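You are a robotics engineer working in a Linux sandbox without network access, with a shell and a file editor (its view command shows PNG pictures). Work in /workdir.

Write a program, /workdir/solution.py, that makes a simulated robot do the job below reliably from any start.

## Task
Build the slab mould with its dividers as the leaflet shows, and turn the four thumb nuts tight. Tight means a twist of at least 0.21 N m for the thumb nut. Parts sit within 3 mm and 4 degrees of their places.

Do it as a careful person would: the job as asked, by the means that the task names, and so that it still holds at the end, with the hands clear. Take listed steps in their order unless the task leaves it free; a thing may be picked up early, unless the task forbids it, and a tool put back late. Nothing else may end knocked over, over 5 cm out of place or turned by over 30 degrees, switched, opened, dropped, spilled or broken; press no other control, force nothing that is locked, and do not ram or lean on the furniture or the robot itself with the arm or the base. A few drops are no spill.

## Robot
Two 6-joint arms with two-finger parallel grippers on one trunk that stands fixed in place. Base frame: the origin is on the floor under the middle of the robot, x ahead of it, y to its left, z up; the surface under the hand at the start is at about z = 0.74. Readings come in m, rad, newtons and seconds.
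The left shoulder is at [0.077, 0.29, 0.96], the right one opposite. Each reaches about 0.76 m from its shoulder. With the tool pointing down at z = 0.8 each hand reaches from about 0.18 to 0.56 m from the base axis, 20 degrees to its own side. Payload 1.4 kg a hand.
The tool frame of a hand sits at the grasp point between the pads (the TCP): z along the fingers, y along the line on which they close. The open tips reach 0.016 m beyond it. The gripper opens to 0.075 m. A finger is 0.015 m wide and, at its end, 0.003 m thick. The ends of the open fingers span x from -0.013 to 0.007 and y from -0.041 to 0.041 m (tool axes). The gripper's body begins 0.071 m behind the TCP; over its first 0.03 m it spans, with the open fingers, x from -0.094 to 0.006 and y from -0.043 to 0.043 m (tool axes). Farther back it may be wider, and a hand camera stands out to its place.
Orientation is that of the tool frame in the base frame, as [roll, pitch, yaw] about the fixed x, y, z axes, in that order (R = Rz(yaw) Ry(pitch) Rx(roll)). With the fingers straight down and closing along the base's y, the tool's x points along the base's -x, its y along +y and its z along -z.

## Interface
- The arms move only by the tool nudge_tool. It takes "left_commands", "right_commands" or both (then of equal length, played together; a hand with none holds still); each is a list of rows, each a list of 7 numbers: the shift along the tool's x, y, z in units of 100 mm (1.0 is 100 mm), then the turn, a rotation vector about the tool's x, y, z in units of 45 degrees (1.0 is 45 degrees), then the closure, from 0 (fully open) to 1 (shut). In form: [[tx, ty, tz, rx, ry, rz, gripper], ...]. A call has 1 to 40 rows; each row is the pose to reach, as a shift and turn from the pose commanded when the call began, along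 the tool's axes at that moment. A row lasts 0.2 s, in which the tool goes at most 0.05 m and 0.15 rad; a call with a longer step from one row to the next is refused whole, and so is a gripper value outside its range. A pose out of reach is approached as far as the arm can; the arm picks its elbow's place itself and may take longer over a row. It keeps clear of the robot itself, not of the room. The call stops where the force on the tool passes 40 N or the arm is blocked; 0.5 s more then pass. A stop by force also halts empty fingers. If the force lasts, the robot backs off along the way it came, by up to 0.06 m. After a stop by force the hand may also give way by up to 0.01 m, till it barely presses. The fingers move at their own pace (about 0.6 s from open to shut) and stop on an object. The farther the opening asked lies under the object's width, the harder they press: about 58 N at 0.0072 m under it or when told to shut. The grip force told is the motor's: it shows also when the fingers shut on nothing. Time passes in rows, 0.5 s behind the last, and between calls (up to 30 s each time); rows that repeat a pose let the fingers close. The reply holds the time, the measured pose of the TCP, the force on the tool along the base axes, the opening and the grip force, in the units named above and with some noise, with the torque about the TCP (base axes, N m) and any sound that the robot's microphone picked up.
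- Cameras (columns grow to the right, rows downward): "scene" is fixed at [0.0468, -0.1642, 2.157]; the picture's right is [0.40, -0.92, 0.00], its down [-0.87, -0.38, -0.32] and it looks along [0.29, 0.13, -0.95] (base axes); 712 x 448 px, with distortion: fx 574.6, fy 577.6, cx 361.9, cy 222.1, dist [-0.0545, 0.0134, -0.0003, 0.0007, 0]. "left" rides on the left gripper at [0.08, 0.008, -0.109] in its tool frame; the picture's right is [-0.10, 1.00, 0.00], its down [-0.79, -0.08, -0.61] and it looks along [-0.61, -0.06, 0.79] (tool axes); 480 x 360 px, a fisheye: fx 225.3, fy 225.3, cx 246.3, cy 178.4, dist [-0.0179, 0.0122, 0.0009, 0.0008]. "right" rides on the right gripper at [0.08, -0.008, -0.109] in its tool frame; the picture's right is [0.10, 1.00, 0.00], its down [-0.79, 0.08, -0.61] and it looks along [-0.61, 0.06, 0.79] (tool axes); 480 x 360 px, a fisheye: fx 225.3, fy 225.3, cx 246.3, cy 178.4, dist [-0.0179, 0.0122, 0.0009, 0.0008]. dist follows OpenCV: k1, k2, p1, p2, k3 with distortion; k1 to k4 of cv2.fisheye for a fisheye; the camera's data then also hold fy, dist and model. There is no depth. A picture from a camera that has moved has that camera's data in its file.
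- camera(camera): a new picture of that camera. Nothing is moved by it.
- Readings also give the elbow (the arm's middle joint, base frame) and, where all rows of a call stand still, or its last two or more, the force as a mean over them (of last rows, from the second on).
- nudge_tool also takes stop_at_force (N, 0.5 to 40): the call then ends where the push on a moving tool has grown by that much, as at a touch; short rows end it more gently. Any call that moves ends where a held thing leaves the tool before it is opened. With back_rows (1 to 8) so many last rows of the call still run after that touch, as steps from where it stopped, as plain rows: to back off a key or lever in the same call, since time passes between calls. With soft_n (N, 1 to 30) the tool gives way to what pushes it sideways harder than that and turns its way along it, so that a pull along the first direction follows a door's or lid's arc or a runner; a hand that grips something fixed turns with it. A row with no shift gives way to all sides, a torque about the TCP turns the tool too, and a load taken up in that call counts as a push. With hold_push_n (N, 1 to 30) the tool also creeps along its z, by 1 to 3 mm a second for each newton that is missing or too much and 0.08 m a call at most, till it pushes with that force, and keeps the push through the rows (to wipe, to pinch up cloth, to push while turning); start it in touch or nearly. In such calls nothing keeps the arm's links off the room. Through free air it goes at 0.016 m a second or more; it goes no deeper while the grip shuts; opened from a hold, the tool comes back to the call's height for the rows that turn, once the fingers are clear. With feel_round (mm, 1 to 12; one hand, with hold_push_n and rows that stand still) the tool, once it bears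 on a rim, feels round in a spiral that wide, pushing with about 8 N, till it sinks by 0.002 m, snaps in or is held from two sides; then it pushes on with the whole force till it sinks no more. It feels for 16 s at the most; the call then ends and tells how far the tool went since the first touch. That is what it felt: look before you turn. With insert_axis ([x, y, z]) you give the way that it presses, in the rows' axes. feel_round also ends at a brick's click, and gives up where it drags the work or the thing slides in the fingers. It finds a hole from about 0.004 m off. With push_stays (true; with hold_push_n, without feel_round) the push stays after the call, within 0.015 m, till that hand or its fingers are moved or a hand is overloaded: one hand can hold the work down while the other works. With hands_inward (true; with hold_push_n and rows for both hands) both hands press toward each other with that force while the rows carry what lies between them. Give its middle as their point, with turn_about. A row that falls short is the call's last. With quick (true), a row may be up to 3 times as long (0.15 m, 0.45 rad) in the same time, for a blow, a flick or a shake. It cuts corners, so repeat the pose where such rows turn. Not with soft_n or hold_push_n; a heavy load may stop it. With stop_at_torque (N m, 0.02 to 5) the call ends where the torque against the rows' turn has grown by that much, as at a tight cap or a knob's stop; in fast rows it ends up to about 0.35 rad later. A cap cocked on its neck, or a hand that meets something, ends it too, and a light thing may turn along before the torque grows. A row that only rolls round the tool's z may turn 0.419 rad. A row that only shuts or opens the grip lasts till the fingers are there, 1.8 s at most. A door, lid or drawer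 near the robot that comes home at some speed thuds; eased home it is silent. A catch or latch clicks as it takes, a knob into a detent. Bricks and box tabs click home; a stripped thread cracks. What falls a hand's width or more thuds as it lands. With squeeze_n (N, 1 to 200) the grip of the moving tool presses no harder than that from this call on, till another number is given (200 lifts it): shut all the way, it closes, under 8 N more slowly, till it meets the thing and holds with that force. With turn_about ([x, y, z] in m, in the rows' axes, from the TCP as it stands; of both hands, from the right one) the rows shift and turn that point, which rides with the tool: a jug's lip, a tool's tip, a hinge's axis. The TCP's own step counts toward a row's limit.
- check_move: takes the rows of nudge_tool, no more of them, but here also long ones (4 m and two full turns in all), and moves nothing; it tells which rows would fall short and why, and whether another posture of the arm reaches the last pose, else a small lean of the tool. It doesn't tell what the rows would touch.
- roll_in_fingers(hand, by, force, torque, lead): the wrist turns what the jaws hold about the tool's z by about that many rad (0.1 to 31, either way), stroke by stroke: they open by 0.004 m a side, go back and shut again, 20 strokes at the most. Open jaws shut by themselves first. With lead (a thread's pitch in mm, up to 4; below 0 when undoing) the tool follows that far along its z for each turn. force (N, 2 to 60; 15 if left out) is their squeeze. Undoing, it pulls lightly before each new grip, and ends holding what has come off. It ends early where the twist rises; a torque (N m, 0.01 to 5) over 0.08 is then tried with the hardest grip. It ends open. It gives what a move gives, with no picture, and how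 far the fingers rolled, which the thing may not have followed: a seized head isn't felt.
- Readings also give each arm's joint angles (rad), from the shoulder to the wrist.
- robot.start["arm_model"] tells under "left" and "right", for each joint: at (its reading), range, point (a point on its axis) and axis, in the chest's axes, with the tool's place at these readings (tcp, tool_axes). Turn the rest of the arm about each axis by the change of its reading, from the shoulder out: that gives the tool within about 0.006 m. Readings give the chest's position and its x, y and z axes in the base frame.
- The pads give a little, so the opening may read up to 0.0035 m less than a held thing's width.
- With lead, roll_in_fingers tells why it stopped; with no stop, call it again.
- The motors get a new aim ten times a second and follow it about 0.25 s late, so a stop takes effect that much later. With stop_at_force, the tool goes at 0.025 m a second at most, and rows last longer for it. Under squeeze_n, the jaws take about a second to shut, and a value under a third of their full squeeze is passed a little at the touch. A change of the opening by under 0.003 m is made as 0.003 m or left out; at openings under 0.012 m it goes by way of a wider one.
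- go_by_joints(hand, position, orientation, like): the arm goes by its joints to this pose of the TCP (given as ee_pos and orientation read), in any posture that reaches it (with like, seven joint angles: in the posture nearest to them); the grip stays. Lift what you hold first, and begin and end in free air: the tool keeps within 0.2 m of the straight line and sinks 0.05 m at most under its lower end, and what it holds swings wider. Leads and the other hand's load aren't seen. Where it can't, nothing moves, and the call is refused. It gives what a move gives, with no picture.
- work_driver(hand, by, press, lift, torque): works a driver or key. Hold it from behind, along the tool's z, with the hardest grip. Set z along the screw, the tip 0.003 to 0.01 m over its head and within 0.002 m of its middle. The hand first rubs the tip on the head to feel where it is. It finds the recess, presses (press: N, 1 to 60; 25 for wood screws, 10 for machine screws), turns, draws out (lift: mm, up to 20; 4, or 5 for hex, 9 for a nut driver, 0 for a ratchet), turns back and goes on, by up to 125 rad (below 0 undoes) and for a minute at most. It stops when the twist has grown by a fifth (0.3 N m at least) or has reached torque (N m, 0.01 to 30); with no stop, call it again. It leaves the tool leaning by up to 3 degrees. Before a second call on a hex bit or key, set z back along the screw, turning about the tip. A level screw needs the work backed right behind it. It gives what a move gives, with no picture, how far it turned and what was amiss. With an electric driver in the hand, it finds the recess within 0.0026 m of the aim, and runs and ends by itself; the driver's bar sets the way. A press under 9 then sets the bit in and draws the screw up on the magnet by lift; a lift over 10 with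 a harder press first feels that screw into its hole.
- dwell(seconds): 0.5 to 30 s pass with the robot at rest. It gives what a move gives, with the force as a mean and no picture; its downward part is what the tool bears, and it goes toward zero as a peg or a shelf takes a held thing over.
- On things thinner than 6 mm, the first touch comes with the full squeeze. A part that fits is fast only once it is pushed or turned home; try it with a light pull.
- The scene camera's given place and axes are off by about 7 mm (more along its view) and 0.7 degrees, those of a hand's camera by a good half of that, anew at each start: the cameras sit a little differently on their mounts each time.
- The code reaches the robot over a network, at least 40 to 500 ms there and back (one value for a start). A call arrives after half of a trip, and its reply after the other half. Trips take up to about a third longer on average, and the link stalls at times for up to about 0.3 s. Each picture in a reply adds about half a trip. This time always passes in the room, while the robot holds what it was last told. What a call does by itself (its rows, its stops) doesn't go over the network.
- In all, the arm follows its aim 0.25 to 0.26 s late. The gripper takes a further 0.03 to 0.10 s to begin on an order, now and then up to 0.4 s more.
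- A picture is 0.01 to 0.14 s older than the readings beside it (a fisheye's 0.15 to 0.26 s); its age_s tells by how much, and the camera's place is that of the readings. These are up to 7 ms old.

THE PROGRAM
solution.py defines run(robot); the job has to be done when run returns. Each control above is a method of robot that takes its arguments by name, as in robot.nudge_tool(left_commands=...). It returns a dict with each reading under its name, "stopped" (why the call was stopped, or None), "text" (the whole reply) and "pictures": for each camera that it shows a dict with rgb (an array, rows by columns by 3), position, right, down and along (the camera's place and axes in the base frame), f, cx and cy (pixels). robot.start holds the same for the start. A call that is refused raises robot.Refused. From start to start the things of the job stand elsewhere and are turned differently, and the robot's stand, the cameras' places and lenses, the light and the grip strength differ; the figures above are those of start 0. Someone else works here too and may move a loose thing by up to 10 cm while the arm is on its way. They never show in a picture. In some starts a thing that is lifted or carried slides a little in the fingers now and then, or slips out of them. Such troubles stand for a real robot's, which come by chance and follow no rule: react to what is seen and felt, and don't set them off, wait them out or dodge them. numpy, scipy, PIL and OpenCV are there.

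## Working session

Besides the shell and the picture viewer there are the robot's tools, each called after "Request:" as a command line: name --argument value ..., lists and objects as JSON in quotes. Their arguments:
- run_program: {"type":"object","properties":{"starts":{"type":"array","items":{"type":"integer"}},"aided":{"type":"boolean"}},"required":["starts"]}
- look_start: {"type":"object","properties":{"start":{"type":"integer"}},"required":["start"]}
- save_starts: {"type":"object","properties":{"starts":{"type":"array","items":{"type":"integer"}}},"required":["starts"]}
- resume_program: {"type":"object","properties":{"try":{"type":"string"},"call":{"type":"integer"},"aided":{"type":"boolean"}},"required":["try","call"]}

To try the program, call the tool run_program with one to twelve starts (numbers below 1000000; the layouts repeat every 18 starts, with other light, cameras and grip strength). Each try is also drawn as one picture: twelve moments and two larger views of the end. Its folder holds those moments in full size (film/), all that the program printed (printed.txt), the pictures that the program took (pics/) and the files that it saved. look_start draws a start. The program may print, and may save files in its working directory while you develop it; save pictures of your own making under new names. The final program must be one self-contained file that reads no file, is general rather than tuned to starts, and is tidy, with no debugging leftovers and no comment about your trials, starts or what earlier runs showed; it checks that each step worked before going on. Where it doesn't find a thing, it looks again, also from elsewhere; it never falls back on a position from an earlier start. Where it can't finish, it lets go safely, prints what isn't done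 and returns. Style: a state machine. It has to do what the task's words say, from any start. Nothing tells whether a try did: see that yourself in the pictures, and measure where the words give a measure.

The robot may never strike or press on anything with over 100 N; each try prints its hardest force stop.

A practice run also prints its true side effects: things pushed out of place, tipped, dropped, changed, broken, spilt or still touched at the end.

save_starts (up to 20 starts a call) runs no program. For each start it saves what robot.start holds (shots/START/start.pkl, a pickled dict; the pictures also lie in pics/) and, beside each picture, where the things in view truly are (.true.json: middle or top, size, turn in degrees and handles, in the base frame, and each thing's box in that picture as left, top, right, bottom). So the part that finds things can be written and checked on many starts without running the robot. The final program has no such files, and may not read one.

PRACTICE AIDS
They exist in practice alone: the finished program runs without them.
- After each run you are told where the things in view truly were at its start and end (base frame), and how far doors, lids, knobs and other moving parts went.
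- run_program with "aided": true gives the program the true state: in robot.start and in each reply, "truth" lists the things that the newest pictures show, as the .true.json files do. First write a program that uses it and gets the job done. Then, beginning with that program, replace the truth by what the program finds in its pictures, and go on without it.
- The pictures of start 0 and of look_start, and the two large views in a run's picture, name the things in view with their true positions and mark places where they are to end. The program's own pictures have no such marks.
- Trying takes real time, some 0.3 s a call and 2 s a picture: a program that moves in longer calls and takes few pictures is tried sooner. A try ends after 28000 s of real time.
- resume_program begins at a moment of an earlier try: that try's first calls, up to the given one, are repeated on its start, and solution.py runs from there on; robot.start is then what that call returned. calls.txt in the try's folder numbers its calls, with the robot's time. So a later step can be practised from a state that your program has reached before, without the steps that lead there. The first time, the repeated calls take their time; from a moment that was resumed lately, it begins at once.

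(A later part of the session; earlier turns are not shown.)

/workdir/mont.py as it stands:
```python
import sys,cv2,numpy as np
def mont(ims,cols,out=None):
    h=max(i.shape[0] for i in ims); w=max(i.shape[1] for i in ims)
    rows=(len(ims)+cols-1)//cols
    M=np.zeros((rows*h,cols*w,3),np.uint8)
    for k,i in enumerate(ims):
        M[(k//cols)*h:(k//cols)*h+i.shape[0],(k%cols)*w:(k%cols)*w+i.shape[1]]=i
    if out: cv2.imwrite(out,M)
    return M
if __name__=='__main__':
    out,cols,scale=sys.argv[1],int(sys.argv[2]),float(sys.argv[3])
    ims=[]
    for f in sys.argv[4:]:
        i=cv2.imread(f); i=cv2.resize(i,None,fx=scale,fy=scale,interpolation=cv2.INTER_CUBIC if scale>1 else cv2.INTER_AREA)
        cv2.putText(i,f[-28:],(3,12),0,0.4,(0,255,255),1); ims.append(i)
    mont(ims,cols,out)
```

Request:
run_program --starts '[162,163,164,167]' --aided true

```text
start 162: the program ran to its end; ended at 1443 s after 824 calls; force stops 0; side effects: none; picture: runs/032_start162/film.png
truly, at the start (base frame, m): slab mould base middle [0.457, -0.002, 0.784], turned -90.0 degrees; grooved end wall middle [0.522, 0.196, 0.762], turned 170.0 degrees; side wall middle [0.437, -0.3, 0.768], turned -69.0 degrees; long divider middle [0.52, -0.267, 0.768], turned -69.0 degrees; clamp bar middle [0.591, -0.007, 0.746], turned -89.0 degrees; grooved end wall middle [0.57, 0.3, 0.762], turned -179.0 degrees; side wall middle [0.479, -0.284, 0.768], turned -69.0 degrees; long divider middle [0.562, -0.251, 0.768], turned -69.0 degrees; clamp bar middle [0.628, 0.0, 0.746], turned -90.0 degrees; short divider middle [0.353, 0.296, 0.768], turned -7.0 degrees; short divider middle [0.348, 0.256, 0.768], turned -7.0 degrees; short divider middle [0.344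, 0.216, 0.768], turned -7.0 degrees; short divider middle [0.339, 0.177, 0.768], turned -7.0 degrees; thumb nut middle [0.279, -0.025, 0.748], turned -43.0 degrees; thumb nut middle [0.304, -0.233, 0.748], turned -83.0 degrees; thumb nut middle [0.248, -0.136, 0.748], turned -173.0 degrees
truly, at the end (base frame, m): slab mould base middle [0.42, 0.007, 0.784], turned -91.0 degrees; grooved end wall middle [0.419, -0.103, 0.778], turned 179.0 degrees; side wall middle [0.346, 0.009, 0.778], turned 89.0 degrees; long divider middle [0.397, 0.007, 0.778], turned 89.0 degrees; clamp bar middle [0.494, 0.007, 0.807], turned -90.0 degrees; grooved end wall middle [0.421, 0.117, 0.778], turned -1.0 degrees; side wall middle [0.495, 0.006, 0.778], turned 89.0 degrees; long divider middle [0.445, 0.006, 0.778], turned 89.0 degrees; clamp bar middle [0.346, 0.009, 0.807], turned -90.0 degrees; short divider middle [0.422, 0.067, 0.778], turned 0.0 degrees; short divider middle [0.421, 0.027, 0.778], turned -1.0 degrees; short divider middle [0.421, -0.013, 0.778], turned -1.0 degrees; short divider middle [0.42, -0.053, 0.778], turned -1.0 degrees; thumb nut middle [0.347, 0.12, 0.821], turned -15.0 degrees; thumb nut middle [0.493, -0.105, 0.821], turned -51.0 degrees; thumb nut middle [0.495, 0.118, 0.821], turned -166.0 degrees
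fit: a move was cut short: out of reach
The mould is built and its four thumb nuts are tight.

start 163: the program ran to its end; ended at 2108 s after 963 calls; force stops 0; side effects: none; picture: runs/032_start163/film.png
truly, at the start (base frame, m): slab mould base middle [0.542, -0.108, 0.784], turned -89.0 degrees; grooved end wall middle [0.647, 0.099, 0.762], turned 151.0 degrees; side wall middle [0.469, -0.396, 0.768], turned -94.0 degrees; long divider middle [0.559, -0.402, 0.768], turned -94.0 degrees; clamp bar middle [0.679, -0.103, 0.746], turned -96.0 degrees; grooved end wall middle [0.776, 0.193, 0.762], turned -170.0 degrees; side wall middle [0.514, -0.399, 0.768], turned -94.0 degrees; long divider middle [0.604, -0.405, 0.768], turned -94.0 degrees; clamp bar middle [0.728, -0.1, 0.746], turned -90.0 degrees; short divider middle [0.458, 0.2, 0.768], turned 7.0 degrees; short divider middle [0.462, 0.161, 0.768], turned 7.0 degrees; short divider middle [0.467, 0.121, 0.768], turned 7.0 degrees; short divider middle [0.472, 0.081, 0.768], turned 7.0 degrees; thumb nut middle [0.354, 0.22, 0.748], turned 68.0 degrees; thumb nut middle [0.411, -0.114, 0.748], turned -80.0 degrees; thumb nut middle [0.4, -0.046, 0.748], turned -148.0 degrees
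truly, at the end (base frame, m): slab mould base middle [0.421, -0.087, 0.784], turned -89.0 degrees; grooved end wall middle [0.419, 0.023, 0.778], turned 1.0 degrees; side wall middle [0.347, -0.089, 0.778], turned 91.0 degrees; long divider middle [0.397, -0.087, 0.778], turned -89.0 degrees; clamp bar middle [0.495, -0.085, 0.807], turned -89.0 degrees; grooved end wall middle [0.424, -0.197, 0.778], turned -179.0 degrees; side wall middle [0.495, -0.084, 0.778], turned 91.0 degrees; long divider middle [0.445, -0.086, 0.778], turned 91.0 degrees; clamp bar middle [0.347, -0.088, 0.807], turned -89.0 degrees; short divider middle [0.42, -0.026, 0.778], turned 1.0 degrees; short divider middle [0.421, -0.066, 0.778], turned 1.0 degrees; short divider middle [0.422, -0.106, 0.778], turned 1.0 degrees; short divider middle [0.423, -0.146, 0.778], turned 1.0 degrees; thumb nut middle [0.344, 0.024, 0.821], turned -83.0 degrees; thumb nut middle [0.497, -0.197, 0.821], turned 38.0 degrees; thumb nut middle [0.349, -0.2, 0.821], turned 162.0 degrees
pick: the end wall faces the other way
The mould is built and its four thumb nuts are tight.

start 164: the program ran to its end; ended at 1836 s after 858 calls; force stops 0; side effects: none; picture: runs/032_start164/film.png
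truly, at the start (base frame, m): slab mould base middle [0.495, 0.0, 0.784], turned -90.0 degrees; grooved end wall middle [0.548, 0.25, 0.762], turned -90.0 degrees; side wall middle [0.523, -0.257, 0.768], turned -122.0 degrees; long divider middle [0.599, -0.304, 0.768], turned -122.0 degrees; clamp bar middle [0.621, 0.078, 0.746], turned 93.0 degrees; grooved end wall middle [0.683, 0.295, 0.762], turned 12.0 degrees; side wall middle [0.561, -0.281, 0.768], turned -122.0 degrees; long divider middle [0.637, -0.328, 0.768], turned -122.0 degrees; clamp bar middle [0.674, -0.013, 0.746], turned -91.0 degrees; short divider middle [0.38, 0.317, 0.768], turned -5.0 degrees; short divider middle [0.376, 0.277, 0.768], turned -5.0 degrees; short divider middle [0.373, 0.237, 0.768], turned -5.0 degrees; short divider middle [0.37, 0.197, 0.768], turned -5.0 degrees; thumb nut middle [0.493, 0.228, 0.748], turned 18.0 degrees; thumb nut middle [0.425, -0.29, 0.748], turned -26.0 degrees; thumb nut middle [0.355, -0.095, 0.748], turned 40.0 degrees
truly, at the end (base frame, m): slab mould base middle [0.415, 0.002, 0.784], turned -91.0 degrees; grooved end wall middle [0.416, 0.112, 0.778], turned -1.0 degrees; side wall middle [0.34, 0.003, 0.778], turned -91.0 degrees; long divider middle [0.39, 0.002, 0.778], turned -91.0 degrees; clamp bar middle [0.49, 0.001, 0.807], turned 89.0 degrees; grooved end wall middle [0.413, -0.108, 0.778], turned 179.0 degrees; side wall middle [0.489, 0.0, 0.778], turned -91.0 degrees; long divider middle [0.438, 0.001, 0.778], turned -91.0 degrees; clamp bar middle [0.342, 0.003, 0.807], turned -91.0 degrees; short divider middle [0.416, 0.062, 0.778], turned -1.0 degrees; short divider middle [0.415, 0.022, 0.778], turned -1.0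 degrees; short divider middle [0.414, -0.019, 0.778], turned 0.0 degrees; short divider middle [0.414, -0.059, 0.778], turned -1.0 degrees; thumb nut middle [0.343, 0.115, 0.821], turned -54.0 degrees; thumb nut middle [0.488, -0.111, 0.821], turned -79.0 degrees; thumb nut middle [0.34, -0.109, 0.821], turned 52.0 degrees
pick: the end wall faces the other way
fit: the end wall faces the other way
The mould is built and its four thumb nuts are tight.

start 167: the program ran to its end; ended at 1868 s after 951 calls; force stops 0; side effects: none; picture: runs/032_start167/film.png
truly, at the start (base frame, m): slab mould base middle [0.543, 0.105, 0.784], turned -84.0 degrees; grooved end wall middle [0.599, 0.352, 0.762], turned -106.0 degrees; side wall middle [0.506, -0.181, 0.768], turned -92.0 degrees; long divider middle [0.596, -0.183, 0.768], turned -92.0 degrees; clamp bar middle [0.689, 0.061, 0.746], turned -93.0 degrees; grooved end wall middle [0.716, 0.345, 0.762], turned -89.0 degrees; side wall middle [0.551, -0.182, 0.768], turned -92.0 degrees; long divider middle [0.641, -0.185, 0.768], turned -92.0 degrees; clamp bar middle [0.728, 0.1, 0.746], turned -90.0 degrees; short divider middle [0.45, 0.411, 0.768], turned 14.0 degrees; short divider middle [0.459, 0.372, 0.768], turned 14.0 degrees; short divider middle [0.469, 0.333, 0.768], turned 14.0 degrees; short divider middle [0.479, 0.294, 0.768], turned 14.0 degrees; thumb nut middle [0.374, 0.117, 0.748], turned 157.0 degrees; thumb nut middle [0.398, -0.132, 0.748], turned 53.0 degrees; thumb nut middle [0.384, -0.074, 0.748], turned -57.0 degrees
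truly, at the end (base frame, m): slab mould base middle [0.445, 0.075, 0.784], turned -91.0 degrees; grooved end wall middle [0.446, 0.185, 0.778], turned -1.0 degrees; side wall middle [0.518, 0.074, 0.778], turned -91.0 degrees; long divider middle [0.42, 0.075, 0.778], turned -91.0 degrees; clamp bar middle [0.519, 0.074, 0.807], turned -91.0 degrees; grooved end wall middle [0.442, -0.035, 0.778], turned 179.0 degrees; side wall middle [0.37, 0.075, 0.778], turned -91.0 degrees; long divider middle [0.468, 0.074, 0.778], turned -91.0 degrees; clamp bar middle [0.371, 0.075, 0.807], turned -91.0 degrees; short divider middle [0.445, 0.135, 0.778], turned -1.0 degrees; short divider middle [0.445, 0.095, 0.778], turned -1.0 degrees; short divider middle [0.444, 0.055, 0.778], turned -1.0 degrees; short divider middle [0.443, 0.014, 0.778], turned -1.0 degrees; thumb nut middle [0.372, 0.188, 0.821], turned 144.0 degrees; thumb nut middle [0.52, 0.186, 0.821], turned 39.0 degrees; thumb nut middle [0.369, -0.036, 0.821], turned 153.0 degrees
The mould is built and its four thumb nuts are tight.
```

```bash
cd /workdir; for r in 032_start162 032_start163 032_start164; do echo == $r; grep -n -B14 -A8 TROUBLE runs/$r/log.txt | cut -c1-190; done
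```

```text
== 032_start162
222-[120] == choose t 190.3
223-[120] == plan t 190.3
224-[120] == pick t 190.3
225-[120] grasp side wall [ 0.433 -0.305  0.746] right cost 1.4 along -1 tilt 10 lean 0 to [0.343 0.002 0.756] True
226-[122] fit 1.8 rack:0.46/93
227-[124] fit 0.9 rack:0.43/84 long :0.79/131 long :0.70/153
228-[125]     miss [-0.7 -1.7  0.1] [0.7 1.8 0.2] [ 0.  0.  3. -7.  1.  1.]
229-[126]     miss [-0.2  0.3 -2. ] [0.2 0.3 2.1] [-1. -1. -3.  4.  3. -1.]
230-[127] gripped [7.2]
231-[129] fit 2.4 rack:0.59/100 side :0.91/53 clamp:0.75/9
232-[129] == carry t 203.7
233-[129] == fit t 203.7
234-[131] viewpoint left 1.81 [-0.16 -0.73  2.32  0.94 -0.87 -0.11]
235-[132] nudge_tool t: 217.8 | left_ee_pos: [0.2103, 0.1541, 0.9801] | left_orientation: [-2.299, 0.492, 3.068] | left_wrist_force: [-1.0, -0.8, 0.0] | left_ft_torque: [0.03, 0.01, -0.01] |
236:[132] TROUBLE fit a move was cut short: out of reach 
237-[132] == recover t 217.8
238-[135] == choose t 223.2
239-[135] == carry t 223.2
240-[135] == fit t 223.2
241-[136] viewpoint left 1.79 [-0.22 -0.66  2.07  1.1  -0.42 -0.15]
242-[139] fit 2.0 side :0.78/168 rack:0.58/166 end w:0.75/10 clamp:0.62/122
243-[139]     miss [ 0.4 -1.4 31. ] [ 0.7  1.8 32.8] [ 0.  1. -2. -2.  2.  0.]
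244-[140]     miss [ 0.1 -0.2 -1.4] [0.2 0.3 1.8] [-1. -1. -3.  1.  7. -0.]
== 032_start163
264-[142] fit 3.6 short:0.76/156 short:0.77/110 end w:0.90/190 rack:0.50/11 long :0.50/8
265-[142]     miss [ 1.3 -1.7 10.3] [ 1.6  2.2 11.1] [ 2.  4. -5.  6. -9.  2.]
266-[143]     miss [-1.3  0.2 -1.3] [1.5 0.5 1.6] [  4.   4. -11.   9.  -9.   1.]
267-[144]     miss [ 0.5 -0.6  1.2] [0.5 0.8 1.3] [ 3.  5. -9.  8. -5. -1.]
268-[146] threaded 0.6 [-0.2 -0.3  0.6  0.  -0.1  0. ] [ 0.2 -0.3 -0.7] [1.4, 0.3, -1.1]
269-[148] lowered 0.0 [ 0.4  0.7  0.   0.1  0.1 -0.1] [ 0.3  0.8 -2.1] [-0.1, -0.6, -1.3]
270-[151] == check t 304.2
271-[153] fit 1.8 rack:0.63/99 short:0.65/82 short:0.78/103 short:0.72/86 clamp:0.79/39 rack:0.50/11 long :0.33/7
272-[153] checked end wall True [-0.2  0.5  0.2  0.2 -0.  -0. ]
273-[153] == choose t 304.2
274-[153] == plan t 304.2
275-[153] == pick t 304.2
276-[153] grasp end wall [0.767 0.2   0.74 ] left cost 6.3 along 56 tilt 50 lean 0 to [ 0.43  -0.095  0.756] False
277-[155] fit 2.0 clamp:0.75/9
278:[155] TROUBLE pick the end wall faces the other way 
279-[155] == recover t 312.4
280-[159] == choose t 325.0
281-[159] == plan t 325.0
282-[159] == pick t 325.0
283-[159] grasp end wall [0.767 0.199 0.74 ] left cost 6.4 along -56 tilt 50 lean 0 to [ 0.422 -0.094  0.756] False
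284-[161] fit 1.1 clamp:0.67/8
285-[163] fit 0.6 clamp:0.67/8
286-[164]     miss [ 0.6 -0.8 -0.6] [0.6 0.9 0.7] [ 0.  3. -6.  2.  8.  3.]
== 032_start164
190-[80] threaded 0.1 [-0.1  0.1  0.1 -0.   0.1  0.1] [-0.1 -0.1 -0.1] [0.1, 0.3, -0.1]
191-[82] lowered -0.2 [ 0.1  0.5 -0.2 -0.2  0.   0.2] [ 0.1  0.6 -1.8] [0.2, 0.8, 4.0]
192-[85] == check t 177.0
193-[87] fit 1.9 short:0.47/43 short:0.64/86 side :0.50/8 side :0.25/5
194-[87] checked end wall True [-0.   0.   0.2 -0.1  0.   0.2]
195-[87] == choose t 177.0
196-[87] == plan t 177.0
197-[87] == pick t 177.0
198-[87] grasp end wall [0.678 0.308 0.74 ] left cost 2.8 along 11 tilt 40 lean 0 to [0.426 0.002 0.756] False
199-[89] fit 2.0 clamp:0.64/33
200-[91] fit 0.9 
201-[92]     miss [ 0.2  0.7 -0.7] [0.3 0.8 0.7] [-0. -1.  9. -8.  6.  1.]
202-[93] gripped [22.6]
203-[95] fit 2.3 end w:0.97/66
204:[95] TROUBLE pick the end wall faces the other way 
205-[95] == recover t 194.2
206-[98] == choose t 203.7
207-[98] == carry t 203.7
208-[98] == fit t 203.7
209-[99] viewpoint right 1.81 [-0.21  0.48  1.62  1.1   0.87  0.21]
210-[102] fit 2.6 short:0.00/3 end w:0.86/195
211:[102] TROUBLE fit the end wall faces the other way 
212-[102] == recover t 213.6
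213-[105] == choose t 221.7
214-[105] == carry t 221.7
215-[105] == put_down t 221.7
216-[107] fit 1.0 base:0.70/27 end w:1.00/66 thumb:0.71/28 thumb:0.44/18
217-[107]     miss [-4.5  2.3 20. ] [ 5.3  3.7 20.9] [-1.  4. -8. -5. -8. 10.]
218-[108]     miss [1.1 0.1 0.8] [1.5 0.8 0.9] [ -2.   2.   2. -14.  -3.   1.]
219-[114] fit 1.7 base:0.56/34 thumb:0.69/29 thumb:0.25/16
```

View /workdir/runs/032_start164/film.png

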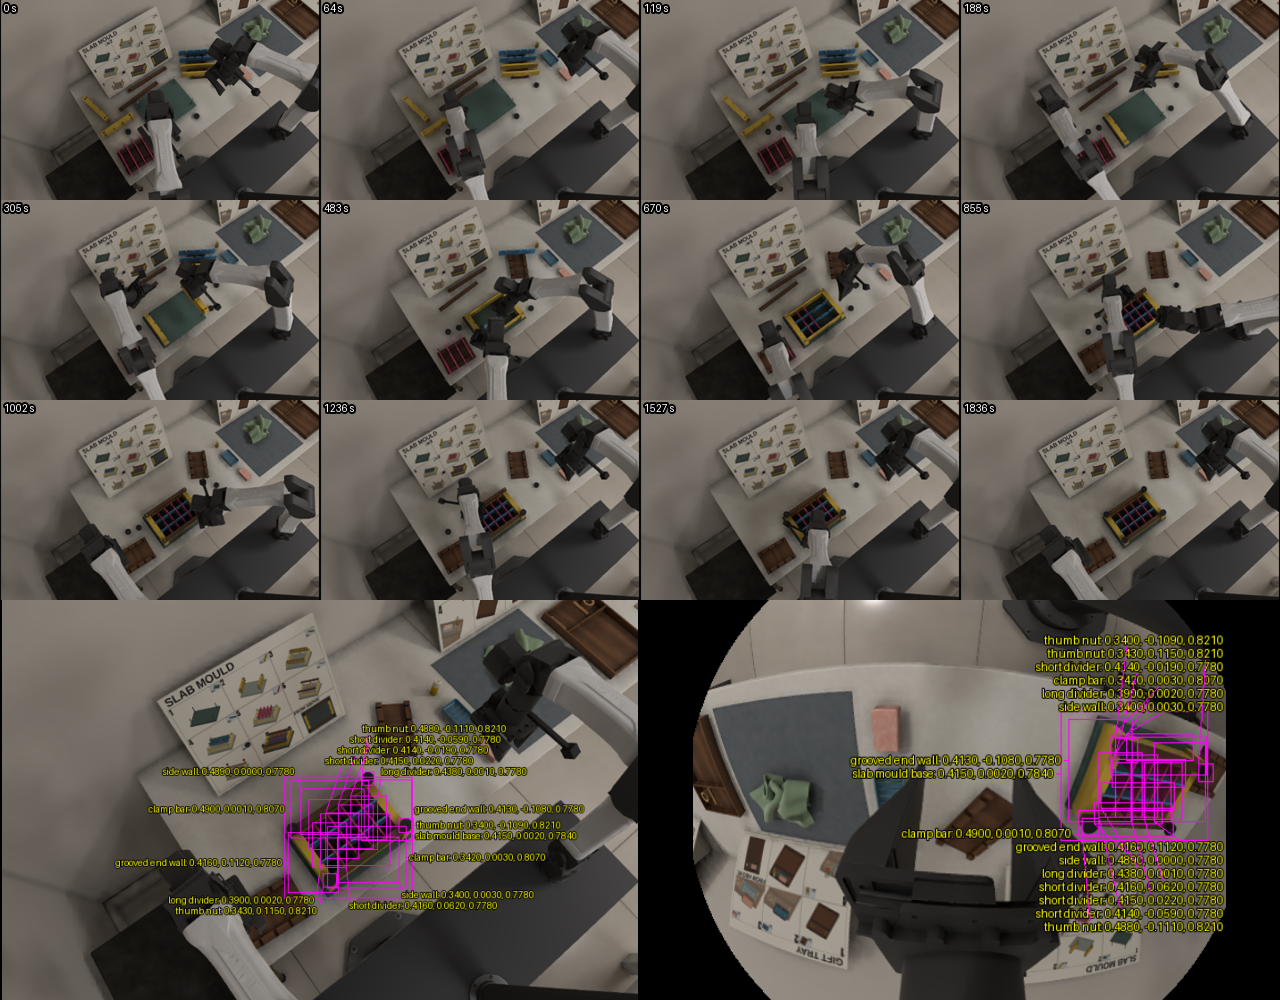

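```bash
cd /workdir; export OMP_NUM_THREADS=1 OPENBLAS_NUM_THREADS=1; cat ft.py; cat dev.py; grep -n "details" src/*.py; grep -c "faces the other way" runs/0[23]*/log.txt | grep -v ":0"
```

```text
# usage: ft.py RUN call... : montage of the fits overlays
import sys,glob,cv2,numpy as np
from mont import mont
run=sys.argv[1]; ims=[]
for c in sys.argv[2:]:
    f=sorted(glob.glob(f'/workdir/runs/{run}/fits/{int(c):04d}_*.jpg'))[0]; ims.append(cv2.imread(f))
w=max(i.shape[1] for i in ims)
if w<800: im=mont(ims,2)
else: im=np.vstack([np.pad(i,((0,0),(0,w-i.shape[1]),(0,0))) for i in ims])
cv2.imwrite('/workdir/v/a.png',im)
import glob,pickle,json,sys,os,time
import numpy as np, cv2
np.set_printoptions(linewidth=200,suppress=True)
LOG=[sys.stdout]; SHOW=[False]; CALLS=[0]
def note(*a): print(f'[{CALLS[0]}]',*a,file=LOG[0],flush=True)
def show(views,fit):
    if not SHOW[0]: return
    for n,T in zip(fit.free,fit.after): n.T=T
    os.makedirs('fits',exist_ok=True); k=len(glob.glob(f'fits/{CALLS[0]:04d}*'))
    cv2.imwrite(f'fits/{CALLS[0]:04d}_{k}.jpg',mont([draw(v,fit,scale=1.5) for v in views],len(views)),[1,88])
    for n,T in zip(fit.free,fit.before): n.T=T
for _f in sorted(glob.glob('/workdir/src/*.py')):
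    exec(compile(open(_f).read(),_f,'exec'),globals())
from mont import mont
def draw(view,fit=None,bodies=None,scale=2,gamma=0.7):
    im=(np.clip(view.picture.rgb/1.3,0,1)**gamma*255)[...,::-1].astype('u1').copy()
    im[view.hidden>0.5]=(im[view.hidden>0.5]*np.array([1.25,0.95,0.85])).clip(0,255).astype('u1')
    im=cv2.resize(im,None,fx=scale,fy=scale,interpolation=cv2.INTER_CUBIC)
    def dot(p,c): cv2.circle(im,tuple(np.round(((p+0.5)*scale-0.5)*8).astype(int).tolist()),5,c,-1,cv2.LINE_AA,3)
    if fit is not None:
        for m in fit.marks:
            if m.view is not view or not len(m.points): continue
            for p,ok,b in zip(view.pixels(apply(m.body.world(),m.points)),m.agree(),m.border):
                dot(p,((0,255,0) if b else (255,255,0)) if ok else ((0,0,255) if b else (255,0,255)))
    elif bodies:
        for b in bodies:
            for p in visible_edges(view,b,bodies)[1]: dot(p,(0,0,255))
    return im
class Tap:
    """counts and records calls"""
    def __init__(s,robot,record=True): s.r=robot; s.start=robot.start; s.Refused=robot.Refused; s.record=record; s.t0=time.time(); s.f=open('replies.pkl','wb'); pickle.dump(('start',{},dict(robot.start)),s.f)
    def __getattr__(s,name):
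        def call(**kw):
            r=getattr(s.r,name)(**kw); CALLS[0]+=1; pickle.dump((name,kw,dict(r)),s.f); s.f.flush()
            if name!='camera' and (r.get('stopped') or 'out of reach' in r['text'] or 'sound' in r['text'] or 'heard' in r['text']): note(name,r['text'][:260].replace('\n',' | '),'...',r['text'][-200:].replace('\n',' | '))
            return r
        return call
def records(run):
    f=open(f'/workdir/runs/{run}/replies.pkl','rb'); out=[]
    while True:
        try: out.append(pickle.load(f))
        except EOFError: return out
class Replay:
    class Refused(Exception): pass
    def __init__(s,run,first=0): s.rec=records(run); s.start=s.rec[0][2]; s.i=first; CALLS[0]=first
    def __getattr__(s,name):
        def call(**kw):
            s.i+=1; CALLS[0]+=1
            if s.i>=len(s.rec) or s.rec[s.i][0]!=name: raise EOFError(f'replay diverged at {s.i}: {name}')
            return s.rec[s.i][2]
        return call

def save_state(job,tag=''):
    r,job.robot=job.robot,None; rep=job.reply; job.reply={k:v for k,v in dict(rep).items() if k!='pictures'}
    os.makedirs('state',exist_ok=True)
    with open(f'state/{CALLS[0]:04d}.pkl','wb') as f: _P(f).dump(job)
    job.robot=r; job.reply=rep; note('==',tag,'t',rep.get('t'))
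_SH={k:v for k,v in list(globals().items()) if isinstance(v,Shape)}
class _P(pickle.Pickler):
    def persistent_id(s,o):
        if isinstance(o,Shape):
            for k,v in _SH.items():
                if v is o: return k
class _U(pickle.Unpickler):
    def persistent_load(s,k): return _SH[k]
def load_state(run,call,robot=None):
    job=_U(open(f'/workdir/runs/{run}/state/{call:04d}.pkl','rb')).load(); CALLS[0]=call
    job.robot=robot
    return job

SAVE=[False]; STOP=[None]
def checkpoint(job):
    if SAVE[0]: save_state(job,job.state)
    if STOP[0] and STOP[0](job): raise KeyboardInterrupt
def go(robot,resume=None,stop=None,prep=None,cls=None):
    """dev entry: resume=(run,call)"""
    LOG[0]=open('log.txt','w'); SHOW[0]=True; SAVE[0]=True; STOP[0]=stop
    if resume: job=load_state(*resume); job.robot=Tap(robot)
    else: job=(cls or Job)(Tap(robot))
    if prep: prep(job)
    try: job.work()
    except KeyboardInterrupt: pass
    return job
def blocker(job,arm,q,openings,ignore=(),laden=False,shy=False):
    """(room, limb, body) of the tightest pair"""
    q=np.atleast_2d(q); frames=arm.frames(q); out=[]
    near=np.vstack([finger_points(s,min(openings),max(openings),4) for s in (-1,1)])
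    groups=[('fingers',apply(frames[:,6],near),np.interp(-near[:,2],(0,0.07),(0.0004,0.004)))]+[(sh.name,apply(frames[:,l],c),0.006) for (l,sh,_),(_,c) in zip(LIMBS,LIMB_POINTS)]
    if laden and arm.held: groups.append(('load',apply(frames[:,6],apply(arm.held.T,arm.held.shape.filling(0.012))),0))
    o=job.other(arm)
    for name,p,m in groups:
        for b in job.things+job.obstacles+(o.standing(o.q) if shy else []):
            if b is not arm.held and b not in ignore: out.append((round(float((gaps(p,[b])-m).min())*1e3,1),name,b.shape.name))
    return min(out)

class Dropper(Job):
    """dev: lets parts fall now and then, to practise the recovery"""
    chance=0.25; plan_drop=None; last=None; drops=0
    def pick_up(s,g):
        s.plan_drop=None
        if not hasattr(s,'dice'): s.dice=np.random.default_rng(int(abs(s.base.T[0,3])*1e7)+s.__dict__.get('salt',0))
        if g.thing is not s.last and s.dice.random()<s.chance: s.plan_drop=(s.dice.choice(['rise','carry','carry']),s.dice.uniform(0.3,1))
        s.last=g.thing
        return super().pick_up(g)
    def send(s,aims,**o):
        arm=s.holder()
        if s.plan_drop and arm in aims and len(aims[arm])>3 and not o and (s.plan_drop[0]=='rise' or s.state!='pick'):
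            k=max(2,int(len(aims[arm])*s.plan_drop[1])); s.plan_drop=None
            super().send({arm:aims[arm][:k]}); part=arm.held; arm.held=None
            note('DROPPING',part.shape.name,part.world()[:3,3].round(3)); s.drops+=1
            s.grip([arm],arm.span+0.012); s.send({arm:np.array([arm.aim]*3)}); s.grip([arm],0); arm.held=part
            return super().send({arm:np.array([arm.aim]*1)})
        return super().send(aims,**o)
src/c_vision.py:255:        self.expected, self.found, self.details, self.all_details = ({body: 0 for _, body in pairs} for _ in range(4))
src/c_vision.py:260:            self.details[marks.body] += int(agree.sum())
src/c_vision.py:261:            self.all_details[marks.body] += len(agree)
src/f_find.py:172:                merit = sum(fit.details.values()) * fit.support(*family) * (1 if doubt is UNKNOWN_POSE else 1.05)
src/f_find.py:173:                note("  locate", thing.shape.name, thing.T[:3, 3].round(3), thing.T[2, :3].round(1), round(fit.support(*family), 2), sum(fit.details.values()))  #dbg
src/h_hand.py:111:        this_way, other_way = (fit.details[wall] / max(fit.all_details[wall], 1) for fit in fits)
src/h_hand.py:112:        if other_way > max(this_way + 0.05, 0.7) and fits[1].details[wall] > fits[0].details[wall]:
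runs/032_start163/log.txt:1
runs/032_start164/log.txt:2
```

```bash
cd /workdir; cat src/b_shapes.py
```

```text
# ---------------------------------------------------------------- the kit (drawn in mm)

PLATE, HEIGHT, STUD_TOP, BAR_HEIGHT, NUT_HEIGHT = 16, 45, 89, 12, 16
THREAD_START, NUT_SEAT = 79, 73
STUDS = [(x, y) for x in (-112, 112) for y in (-74, 74)]
CHAMFER = 2
NUT_HEAD, NUT_WIDTH = 11 * MM * Z, 28 * MM


def circle(radius, x=0.0, y=0.0, n=20):
    return [(x + radius * np.cos(a), y + radius * np.sin(a)) for a in np.arange(n) * 2 * np.pi / n]


def box_gap(points, low, high):
    outside = np.maximum(low - points, points - high)
    return norm(np.maximum(outside, 0)) + np.minimum(outside.max(-1), 0)


class Shape:
    """Points along a thing's edges with the normals of the faces that meet there, and boxes that fill it."""

    def __init__(self, name, colour="", boxes=()):
        self.name, self.colour = name, colour
        self.points, self.tangent, self.face_a, self.face_b = (np.zeros((0, 3)) for _ in range(4))
        self.boxes = np.zeros((0, 2, 3))
        for box in boxes:
            self.box(*box)

    def edge(self, p, q, a, b, step=3.0):
        p, q = np.array(p, float), np.array(q, float)
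        n = max(1, int(norm(q - p) / step + 0.13))
        self.points = np.vstack([self.points, (p + np.outer((np.arange(n) + 0.5) / n, q - p)) * MM])
        self.tangent = np.vstack([self.tangent, np.tile(unit(q - p), (n, 1))])
        self.face_a = np.vstack([self.face_a, np.tile(unit(a), (n, 1))])
        self.face_b = np.vstack([self.face_b, np.tile(unit(b), (n, 1))])

    def prism(self, outline, u, v, w, low, high, rims=True, uprights=True):
        """The outline runs anticlockwise in the axes u, v; it is drawn out along w."""
        corners = [a * u + b * v for a, b in outline]
        sides = list(zip(corners, corners[1:] + corners[:1]))
        out = [unit(((q - p) @ v) * u - ((q - p) @ u) * v) for p, q in sides]
        for i, (p, q) in enumerate(sides):
            if rims:
                self.edge(p + low * w, q + low * w, out[i], -w)
                self.edge(p + high * w, q + high * w, out[i], w)
            if uprights and out[i - 1] @ (q - p) < 0:
                self.edge(p + low * w, p + high * w, out[i - 1], out[i])

    def hole(self, x, y, top):
        ring = [np.array([a, b, top - 1.7]) for a, b in circle(3.3, x, y, 12)]
        for p, q in zip(ring, ring[1:] + ring[:1]):
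            self.edge(p, q, Z + 0.45 * unit(np.cross(Z, q - p)), Z - 0.45 * unit(np.cross(Z, q - p)))

    def box(self, x0, x1, y0, y1, z0, z1):
        self.boxes = np.vstack([self.boxes, [np.sort([[x0, y0, z0], [x1, y1, z1]], axis=0) * MM]])
        self.low, self.high = self.boxes[:, 0].min(0), self.boxes[:, 1].max(0)
        self.middle, self.size = (self.low + self.high) / 2, self.high - self.low

    def block(self, x, y, z0, z1):
        self.prism([(-x, -y), (x, -y), (x, y), (-x, y)], X, Y, Z, z0, z1)
        self.box(-x, x, -y, y, z0, z1)
        return self

    def filling(self, step):
        """Points that fill the box round the thing."""
        return np.stack(grid(*(np.linspace(a, b, int((b - a) / step) + 2) for a, b in zip(self.low, self.high))), 1)

    def turned(self, axis, angle):
        """A turn about the thing's middle."""
        return frame(self.middle) @ spin(axis, angle) @ frame(-self.middle)

    def core(self):
        """Points spread through the thing's material."""
        counts = np.ceil(self.size / max(norm(self.size) / 18, 0.005))
        points = self.low + self.size * np.stack(grid(*((np.arange(n) + 0.5) / n for n in counts)), 1)
        return points[box_gap(points[:, None], self.boxes[:, 0], self.boxes[:, 1]).min(1) < 0]

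    def skin(self):
        """Patches that cover the box round the thing: their middles, and their normals times their areas."""
        counts, patches = np.ceil(self.size / max(norm(self.size) / 13, 0.008)), []
        for axis, sign in itertools.product(np.eye(3), (-1, 1)):
            shares = np.stack(grid(*([(sign + 1) / 2] if on else (np.arange(n) + 0.5) / n for n, on in zip(counts, axis))), 1)
            area = self.size.prod() / (self.size @ axis) / len(shares)
            patches += [(point, sign * area * axis) for point in self.low + self.size * shares]
        return np.swapaxes(patches, 0, 1)


def make_base():
    shape = Shape("base", "green", [(-128, 128, -92, 92, 0, PLATE)]).block(131, 95, 2, 14.4)
    for x, y in STUDS:
        shape.box(x - 3, x + 3, y - 3, y + 3, PLATE, STUD_TOP)
    return shape


def make_end_wall():
    half, face, back = 88, 11.5, 6.7
    shape = Shape("end wall", "yellow", [(-half, half, -face, back, 0, HEIGHT)])
    grooves = ((74, 4.3), (24, 2.3), (-24, 2.3), (-74, 4.3))
    for c in (0, CHAMFER):
        outline = [(-half, -face), (half, -face), (half, face)]
        for x, w in grooves:
            outline += [(x + w + c, face), (x + w + c, back), (x - w - c, back), (x - w - c, face)]
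        shape.prism(outline + [(-half, face)], X, Y, Z, CHAMFER - c, HEIGHT - CHAMFER + c, rims=c > 0, uprights=c == 0)
    cuts = [half] + [x + s * w for x, w in grooves for s in (1, -1)] + [-half]
    for a, b in zip(cuts[::2], cuts[1::2]):
        shape.box(a, b, back, face, 0, HEIGHT)
    for x in (-74, 74):
        shape.hole(x, -2.5, HEIGHT)
    return shape


def make_divider(name, colour, half, slots, slots_up):
    def level(z):
        return z if slots_up else HEIGHT - z

    shape = Shape(name, colour, [(-half, half, -2, 2, level(0), level(22))])
    cuts = [half] + [x + s * 2.3 for x in slots for s in (1, -1)] + [-half]
    for a, b in zip(cuts[::2], cuts[1::2]):
        shape.box(a, b, -2, 2, level(22), level(HEIGHT))
    outline = [(-half, 0), (half, 0), (half, HEIGHT)]
    for a, b in zip(cuts[1:-1:2], cuts[2::2]):
        outline += [(a + CHAMFER, HEIGHT), (a, HEIGHT - CHAMFER), (a, 22), (b, 22), (b, HEIGHT - CHAMFER), (b - CHAMFER, HEIGHT)]
    outline = [(x, level(z)) for x, z in outline + [(-half, HEIGHT)]]
    shape.prism(outline if slots_up else outline[::-1], X, Z, Y, -2, 2)
    return shape


def make_bar():
    shape = Shape("clamp bar", "brown").block(124, 9, 0, BAR_HEIGHT)
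    for x in (-112, 112):
        shape.hole(x, 0, BAR_HEIGHT)
    return shape


def make_nut():
    shape = Shape("thumb nut", "black", [(-a, a, -b, b, 0, NUT_HEIGHT) for a, b in ((12.5, 5), (5, 12.5), (9.5, 9.5))])
    shape.prism(circle(14.2, n=28), X, Y, Z, 6, NUT_HEIGHT)
    return shape


def make_rack(x, y):
    shape = Shape("rack", "brown", [(-x, x, -y, y, 0, 6), (-x, 16 - x, -y, y, 6, 18), (x - 16, x, -y, y, 6, 18)])
    outline = [(-x, 0), (x, 0), (x, 18), (x - 16, 18), (x - 16, 6), (16 - x, 6), (16 - x, 18), (-x, 18)]
    shape.prism(outline, X, Z, Y, -y, y)
    return shape


BASE, END_WALL, BAR, NUT = make_base(), make_end_wall(), make_bar(), make_nut()
SIDE_WALL = Shape("side wall", "yellow").block(102.5, 4, 0, HEIGHT)
LONG_DIVIDER = make_divider("long divider", "blue", 102.5, (60, 20, -20, -60), True)
SHORT_DIVIDER = make_divider("short divider", "pink", 69.5, (24, -24), False)
STUD = Shape("stud", boxes=[(-3, 3, -3, 3, PLATE, STUD_TOP)])
LONG_RACK, SHORT_RACK = make_rack(48, 83.5), make_rack(56, 76)
RACK_LOADS = {LONG_RACK: [(SIDE_WALL, -67.5), (SIDE_WALL, -22.5), (LONG_DIVIDER, 22.5), (LONG_DIVIDER, 67.5)],
              SHORT_RACK: [(SHORT_DIVIDER, y) for y in (-60, -20, 20, 60)]}

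# The places of the parts on the base, in the leaflet's order.
SEATS = {shape: [planar(x * MM, y * MM, z * MM, yaw * DEG) for x, y, z, yaw in seats] for shape, seats in (
    (END_WALL, [(109.5, 0, PLATE, 90), (-109.5, 0, PLATE, -90)]),
    (SIDE_WALL, [(0, y, PLATE, 0) for y in (74, -74)]),
    (LONG_DIVIDER, [(0, y, PLATE, 0) for y in (24, -24)]),
    (SHORT_DIVIDER, [(x, 0, PLATE, 90) for x in (60, 20, -20, -60)]),
    (BAR, [(0, y, PLATE + HEIGHT, 0) for y in (74, -74)]),
    (NUT, [(x, y, NUT_SEAT, 0) for x, y in STUDS]))}
```

```bash
cd /workdir; export OMP_NUM_THREADS=1 OPENBLAS_NUM_THREADS=1; python3 ft.py 032_start164 89 91 95 102; sed -n 150,346p src/c_vision.py
```

```text
        T, boxes = body.world(), body.shape.boxes
        to_middle = apply(T, body.shape.middle) - eye
        near = np.flatnonzero(to_middle @ to_middle - (along @ to_middle) ** 2 < norm(body.shape.size) ** 2 / 4)
        local = rays[near] @ T[:3, :3]
        slope = (1 / np.where(np.abs(local) < 1e-9, 1e-9, local))[:, None]
        rel = boxes - apply(inv(T), eye)
        a, b = rel[:, 0] * slope, rel[:, 1] * slope
        enter, leave = np.minimum(a, b).max(-1), np.maximum(a, b).min(-1)
        enter = np.where((enter < leave) & (enter > 0), enter, np.inf).min(1)
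        closer = enter < share[near]
        share[near[closer]], which[near[closer]] = enter[closer], i
    return share, which


def visible_edges(view, body, bodies, creases=True):
    """The body's edge points in sight: place in the body, pixel, outward normal, and whether its colour ends there."""
    shape = body.shape
    camera = view.camera.world()
    T = inv(camera) @ body.world()
    points = apply(T, shape.points)
    sight = unit(points)
    normal_a, normal_b = shape.face_a @ T[:3, :3].T, shape.face_b @ T[:3, :3].T
    a, b = -np.sum(normal_a * sight, 1), -np.sum(normal_b * sight, 1)
    outline = (a > 0) != (b > 0)
    crease = (a > 0.1) & (b > 0.1) & (np.sum(normal_a * normal_b, 1) < 0.8) & creases
    pixels = view.picture.project(points)
    keep = np.flatnonzero((outline | crease) & (points[:, 2] > 0.01) & view.clear(pixels))
    points, pixels, outline, sight = points[keep], pixels[keep], outline[keep], sight[keep]
    tangent = shape.tangent[keep] @ T[:3, :3].T
    side = unit(np.cross(tangent, sight))
    side *= np.sign(np.sum(side * (normal_a + normal_b)[keep], 1))[:, None]
    run = view.picture.project(points + tangent * MM) - pixels
    normal = unit(run[:, ::-1] * [1, -1])
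    normal *= np.sign(np.sum(normal * (view.picture.project(points + side * MM) - pixels), 1))[:, None]
    distance = norm(points)
    step = side * (2 * distance / view.picture.f[0])[:, None]
    share, which = first_hit(camera[:3, 3], apply(camera, np.vstack([points, points + step])), bodies)
    n = len(points)
    slack = np.where(outline, 1.0, 1.5) * 2 * MM / distance
    seen = (share[:n] > 1 - slack) & (norm(run) > 0.12) & ~(outline & (share[n:] < 1 - 2 * slack))
    colours = np.array([other.shape.colour for other in bodies] + [""])
    border = outline & (colours[which[n:]] != shape.colour)
    seen &= border | creases
    return shape.points[keep][seen], pixels[seen], normal[seen], border[seen]


def find_edges(view, colour, pixels, normal, border, reach):
    """How far along each normal the picture shows the edge, in pixels, and how clearly (0 to 1)."""
    step = 0.5 if reach <= 6 else 1.0
    pad = int(3 / step)
    offsets = np.arange(-int(reach / step) - pad, int(reach / step) + pad + 1) * step
    line = pixels[:, None] + offsets[:, None] * normal[:, None]
    across = normal[:, None, ::-1] * [1.2, -1.2]
    rgb = sum(sample(view.picture.rgb, line + k * across) for k in (-1, 0, 1)) / 3
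    match = sum(sample(view.picture.looks(colour), line + k * across) for k in (-1, 0, 1)) / 3
    clear = view.clear(line, 1)

    def at(values, shift):
        k = pad + int(round(shift / step))
        return values[:, k:k + len(offsets) - 2 * pad]

    slope = norm(at(rgb, 1) - at(rgb, -1))
    contrast = slope / (norm(at(rgb, 0)) + 0.25)
    inner, outer = np.max([at(match, k) for k in (-3, -2, -1)], 0), np.min([at(match, k) for k in (1, 2, 3)], 0)
    gate = np.where(border[:, None], inner * (1 - 0.9 * outer), inner * at(match, 2))
    peak = np.zeros_like(slope, bool)
    peak[:, 1:-1] = (slope[:, 1:-1] >= slope[:, :-2]) & (slope[:, 1:-1] > slope[:, 2:])
    quality = peak * gate * ramp(contrast, 0.035, 0.12) * at(clear, -2) * at(clear, 2)
    offsets = offsets[pad:-pad]
    best = np.argmax(quality * (0.25 + np.minimum(contrast, 0.5)) * np.exp(-(offsets / reach) ** 2), 1)
    rows, k = np.arange(len(best)), np.clip(best, 1, len(offsets) - 2)
    left, mid, right = slope[rows, k - 1], slope[rows, k], slope[rows, k + 1]
    fine = np.clip(0.5 * (right - left) / np.maximum(2 * mid - left - right, 1e-6), -0.5, 0.5)
    return offsets[k] + fine * step, quality[rows, best] * np.where(border, 1.0, 0.5)


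class Marks:
    """Where one picture shows the edges of one body."""

    def __init__(self, view, body, bodies, reach):
        self.view, self.body = view, body
        self.points, pixels, self.normal, self.border = visible_edges(view, body, bodies, creases=reach <= 4)
        offset, self.quality = find_edges(view, body.shape.colour, pixels, self.normal, self.border, reach)
        self.target = pixels + offset[:, None] * self.normal

    def errors(self):
        return np.sum((self.target - self.view.pixels(apply(self.body.world(), self.points))) * self.normal, 1)

    def agree(self):
        return (self.quality > np.where(self.border, 0.3, 0.15)) & (np.abs(self.errors()) < 1.0)


class Fit:
    """Moves the free frames until the edges of the watched bodies lie on the edges in the pictures."""

    def __init__(self, pairs, bodies, free, covariance, reaches=NEAR_SEARCH, guess=None):
        self.free, self.before = free, [node.T for node in free]
        self.prior = np.linalg.inv(covariance)
        for node, T in (guess or {}).items():
            node.T = T
        for reach in reaches:
            self.marks = [Marks(view, body, bodies, reach) for view, body in pairs]
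            for scale in (reach / 2, reach / 4, reach / 6):
                self.solve(max(scale, 0.5))
        self.after = [node.T for node in free]
        self.expected, self.found, self.details, self.all_details = ({body: 0 for _, body in pairs} for _ in range(4))
        for marks in self.marks:
            agree = marks.agree()
            self.expected[marks.body] += int(marks.border.sum())
            self.found[marks.body] += int(np.sum(agree & marks.border))
            self.details[marks.body] += int(agree.sum())
            self.all_details[marks.body] += len(agree)
        self.change = self.moves()
        self.surprise = np.sqrt(self.change @ self.prior @ self.change)
        for node, T in zip(free, self.before):
            node.T = T

    def moves(self):
        return twist(inv(np.array(self.before)) @ np.array([node.T for node in self.free])).ravel()

    def solve(self, scale):
        H, g = self.prior.copy(), -self.prior @ self.moves()
        for marks in self.marks:
            seer, seen = marks.view.camera.chain(), marks.body.chain()
            signs = [(node in seen) - (node in seer) for node in self.free]
            if not len(marks.points) or not any(signs):
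                continue
            world = apply(marks.body.world(), marks.points)
            pixels = marks.view.pixels(world + np.vstack([np.zeros(3), np.eye(3) * 1e-5])[:, None])
            error = np.sum((marks.target - pixels[0]) * marks.normal, 1)
            gradient = np.sum((pixels[1:] - pixels[0]) * marks.normal, -1).T / 1e-5
            J, columns = [], []
            for i in np.flatnonzero(signs):
                T = self.free[i].world()
                local = signs[i] * gradient @ T[:3, :3]
                J += [local, np.cross(apply(inv(T), world), local)]
                columns += range(6 * i, 6 * i + 6)
            J = np.hstack(J)
            weighted = J * (marks.quality / (1 + (error / scale) ** 2) ** 2 / max(scale, 1.0) ** 2)[:, None]
            H[np.ix_(columns, columns)] += weighted.T @ J
            g[columns] += weighted.T @ error
        self.covariance = np.linalg.inv(H)
        for node, change in zip(self.free, (self.covariance @ g).reshape(-1, 6)):
            node.T = node.T @ untwist(change)

    def support(self, *bodies):
        """The share of the outline in sight that the pictures confirm."""
        return sum(self.found.get(b, 0) for b in bodies) / max(sum(self.expected.get(b, 0) for b in bodies), 12)


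class Belief:
    """One Kalman filter over the errors of all frames and of the arms' calibrations."""

    def __init__(self):
        self.covariance, self.rows = np.zeros((0, 0)), {}

    def loosen(self, node, noise, keep=1.0):
        """Adds doubt about a frame; with keep at 0 all that was known of it is forgotten."""
        if node not in self.rows:
            self.rows[node] = slice(len(self.covariance), len(self.covariance) + len(noise))
            self.covariance = np.pad(self.covariance, (0, len(noise)))
        rows = self.rows[node]
        self.covariance[:, rows] *= keep
        self.covariance.T[:, rows] *= keep
        self.covariance[rows, rows] += np.diag(noise ** 2)

    def selector(self, nodes):
        A = np.zeros((6 * len(nodes), len(self.covariance)))
        for i, node in enumerate(nodes):
            A[6 * i:6 * i + 6, self.rows[node]] = node.sensitivity()
        return A

    def pin(self, node):
        """A new frame that stays where this one is now, and shares its errors."""
        chain, steps = node.chain(), untwist(np.eye(6) * 1e-6)
        offsets = [inv(link.world()) @ node.world() for link in chain]
        A = np.hstack([twist(inv(T) @ steps @ T).T / 1e-6 for T in offsets]) @ self.selector(chain)
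        A = np.vstack([np.eye(len(self.covariance)), A])
        pinned = Node(node.world())
        self.rows[pinned] = slice(len(A) - 6, len(A))
        self.covariance = A @ self.covariance @ A.T
        self.loosen(pinned, sigma(0.1, 0.02))
        return pinned

    def fit(self, pairs, bodies, **options):
        chains = [node for view, body in pairs for node in view.camera.chain() + body.chain()]
        free = [node for node in self.rows if node in chains]
        A = self.selector(free)
        return Fit(pairs, bodies, free, A @ self.covariance @ A.T + 1e-11 * np.eye(len(A)), **options)

    def absorb(self, fit):
        gain = self.covariance @ self.selector(fit.free).T @ fit.prior
        change, fitted = gain @ fit.change, dict(zip(fit.free, fit.after))
        self.covariance -= gain @ (np.linalg.inv(fit.prior) - fit.covariance) @ gain.T
        self.covariance = (self.covariance + self.covariance.T) / 2
        for node, rows in self.rows.items():
            node.correct(change[rows], fitted.get(node))
```

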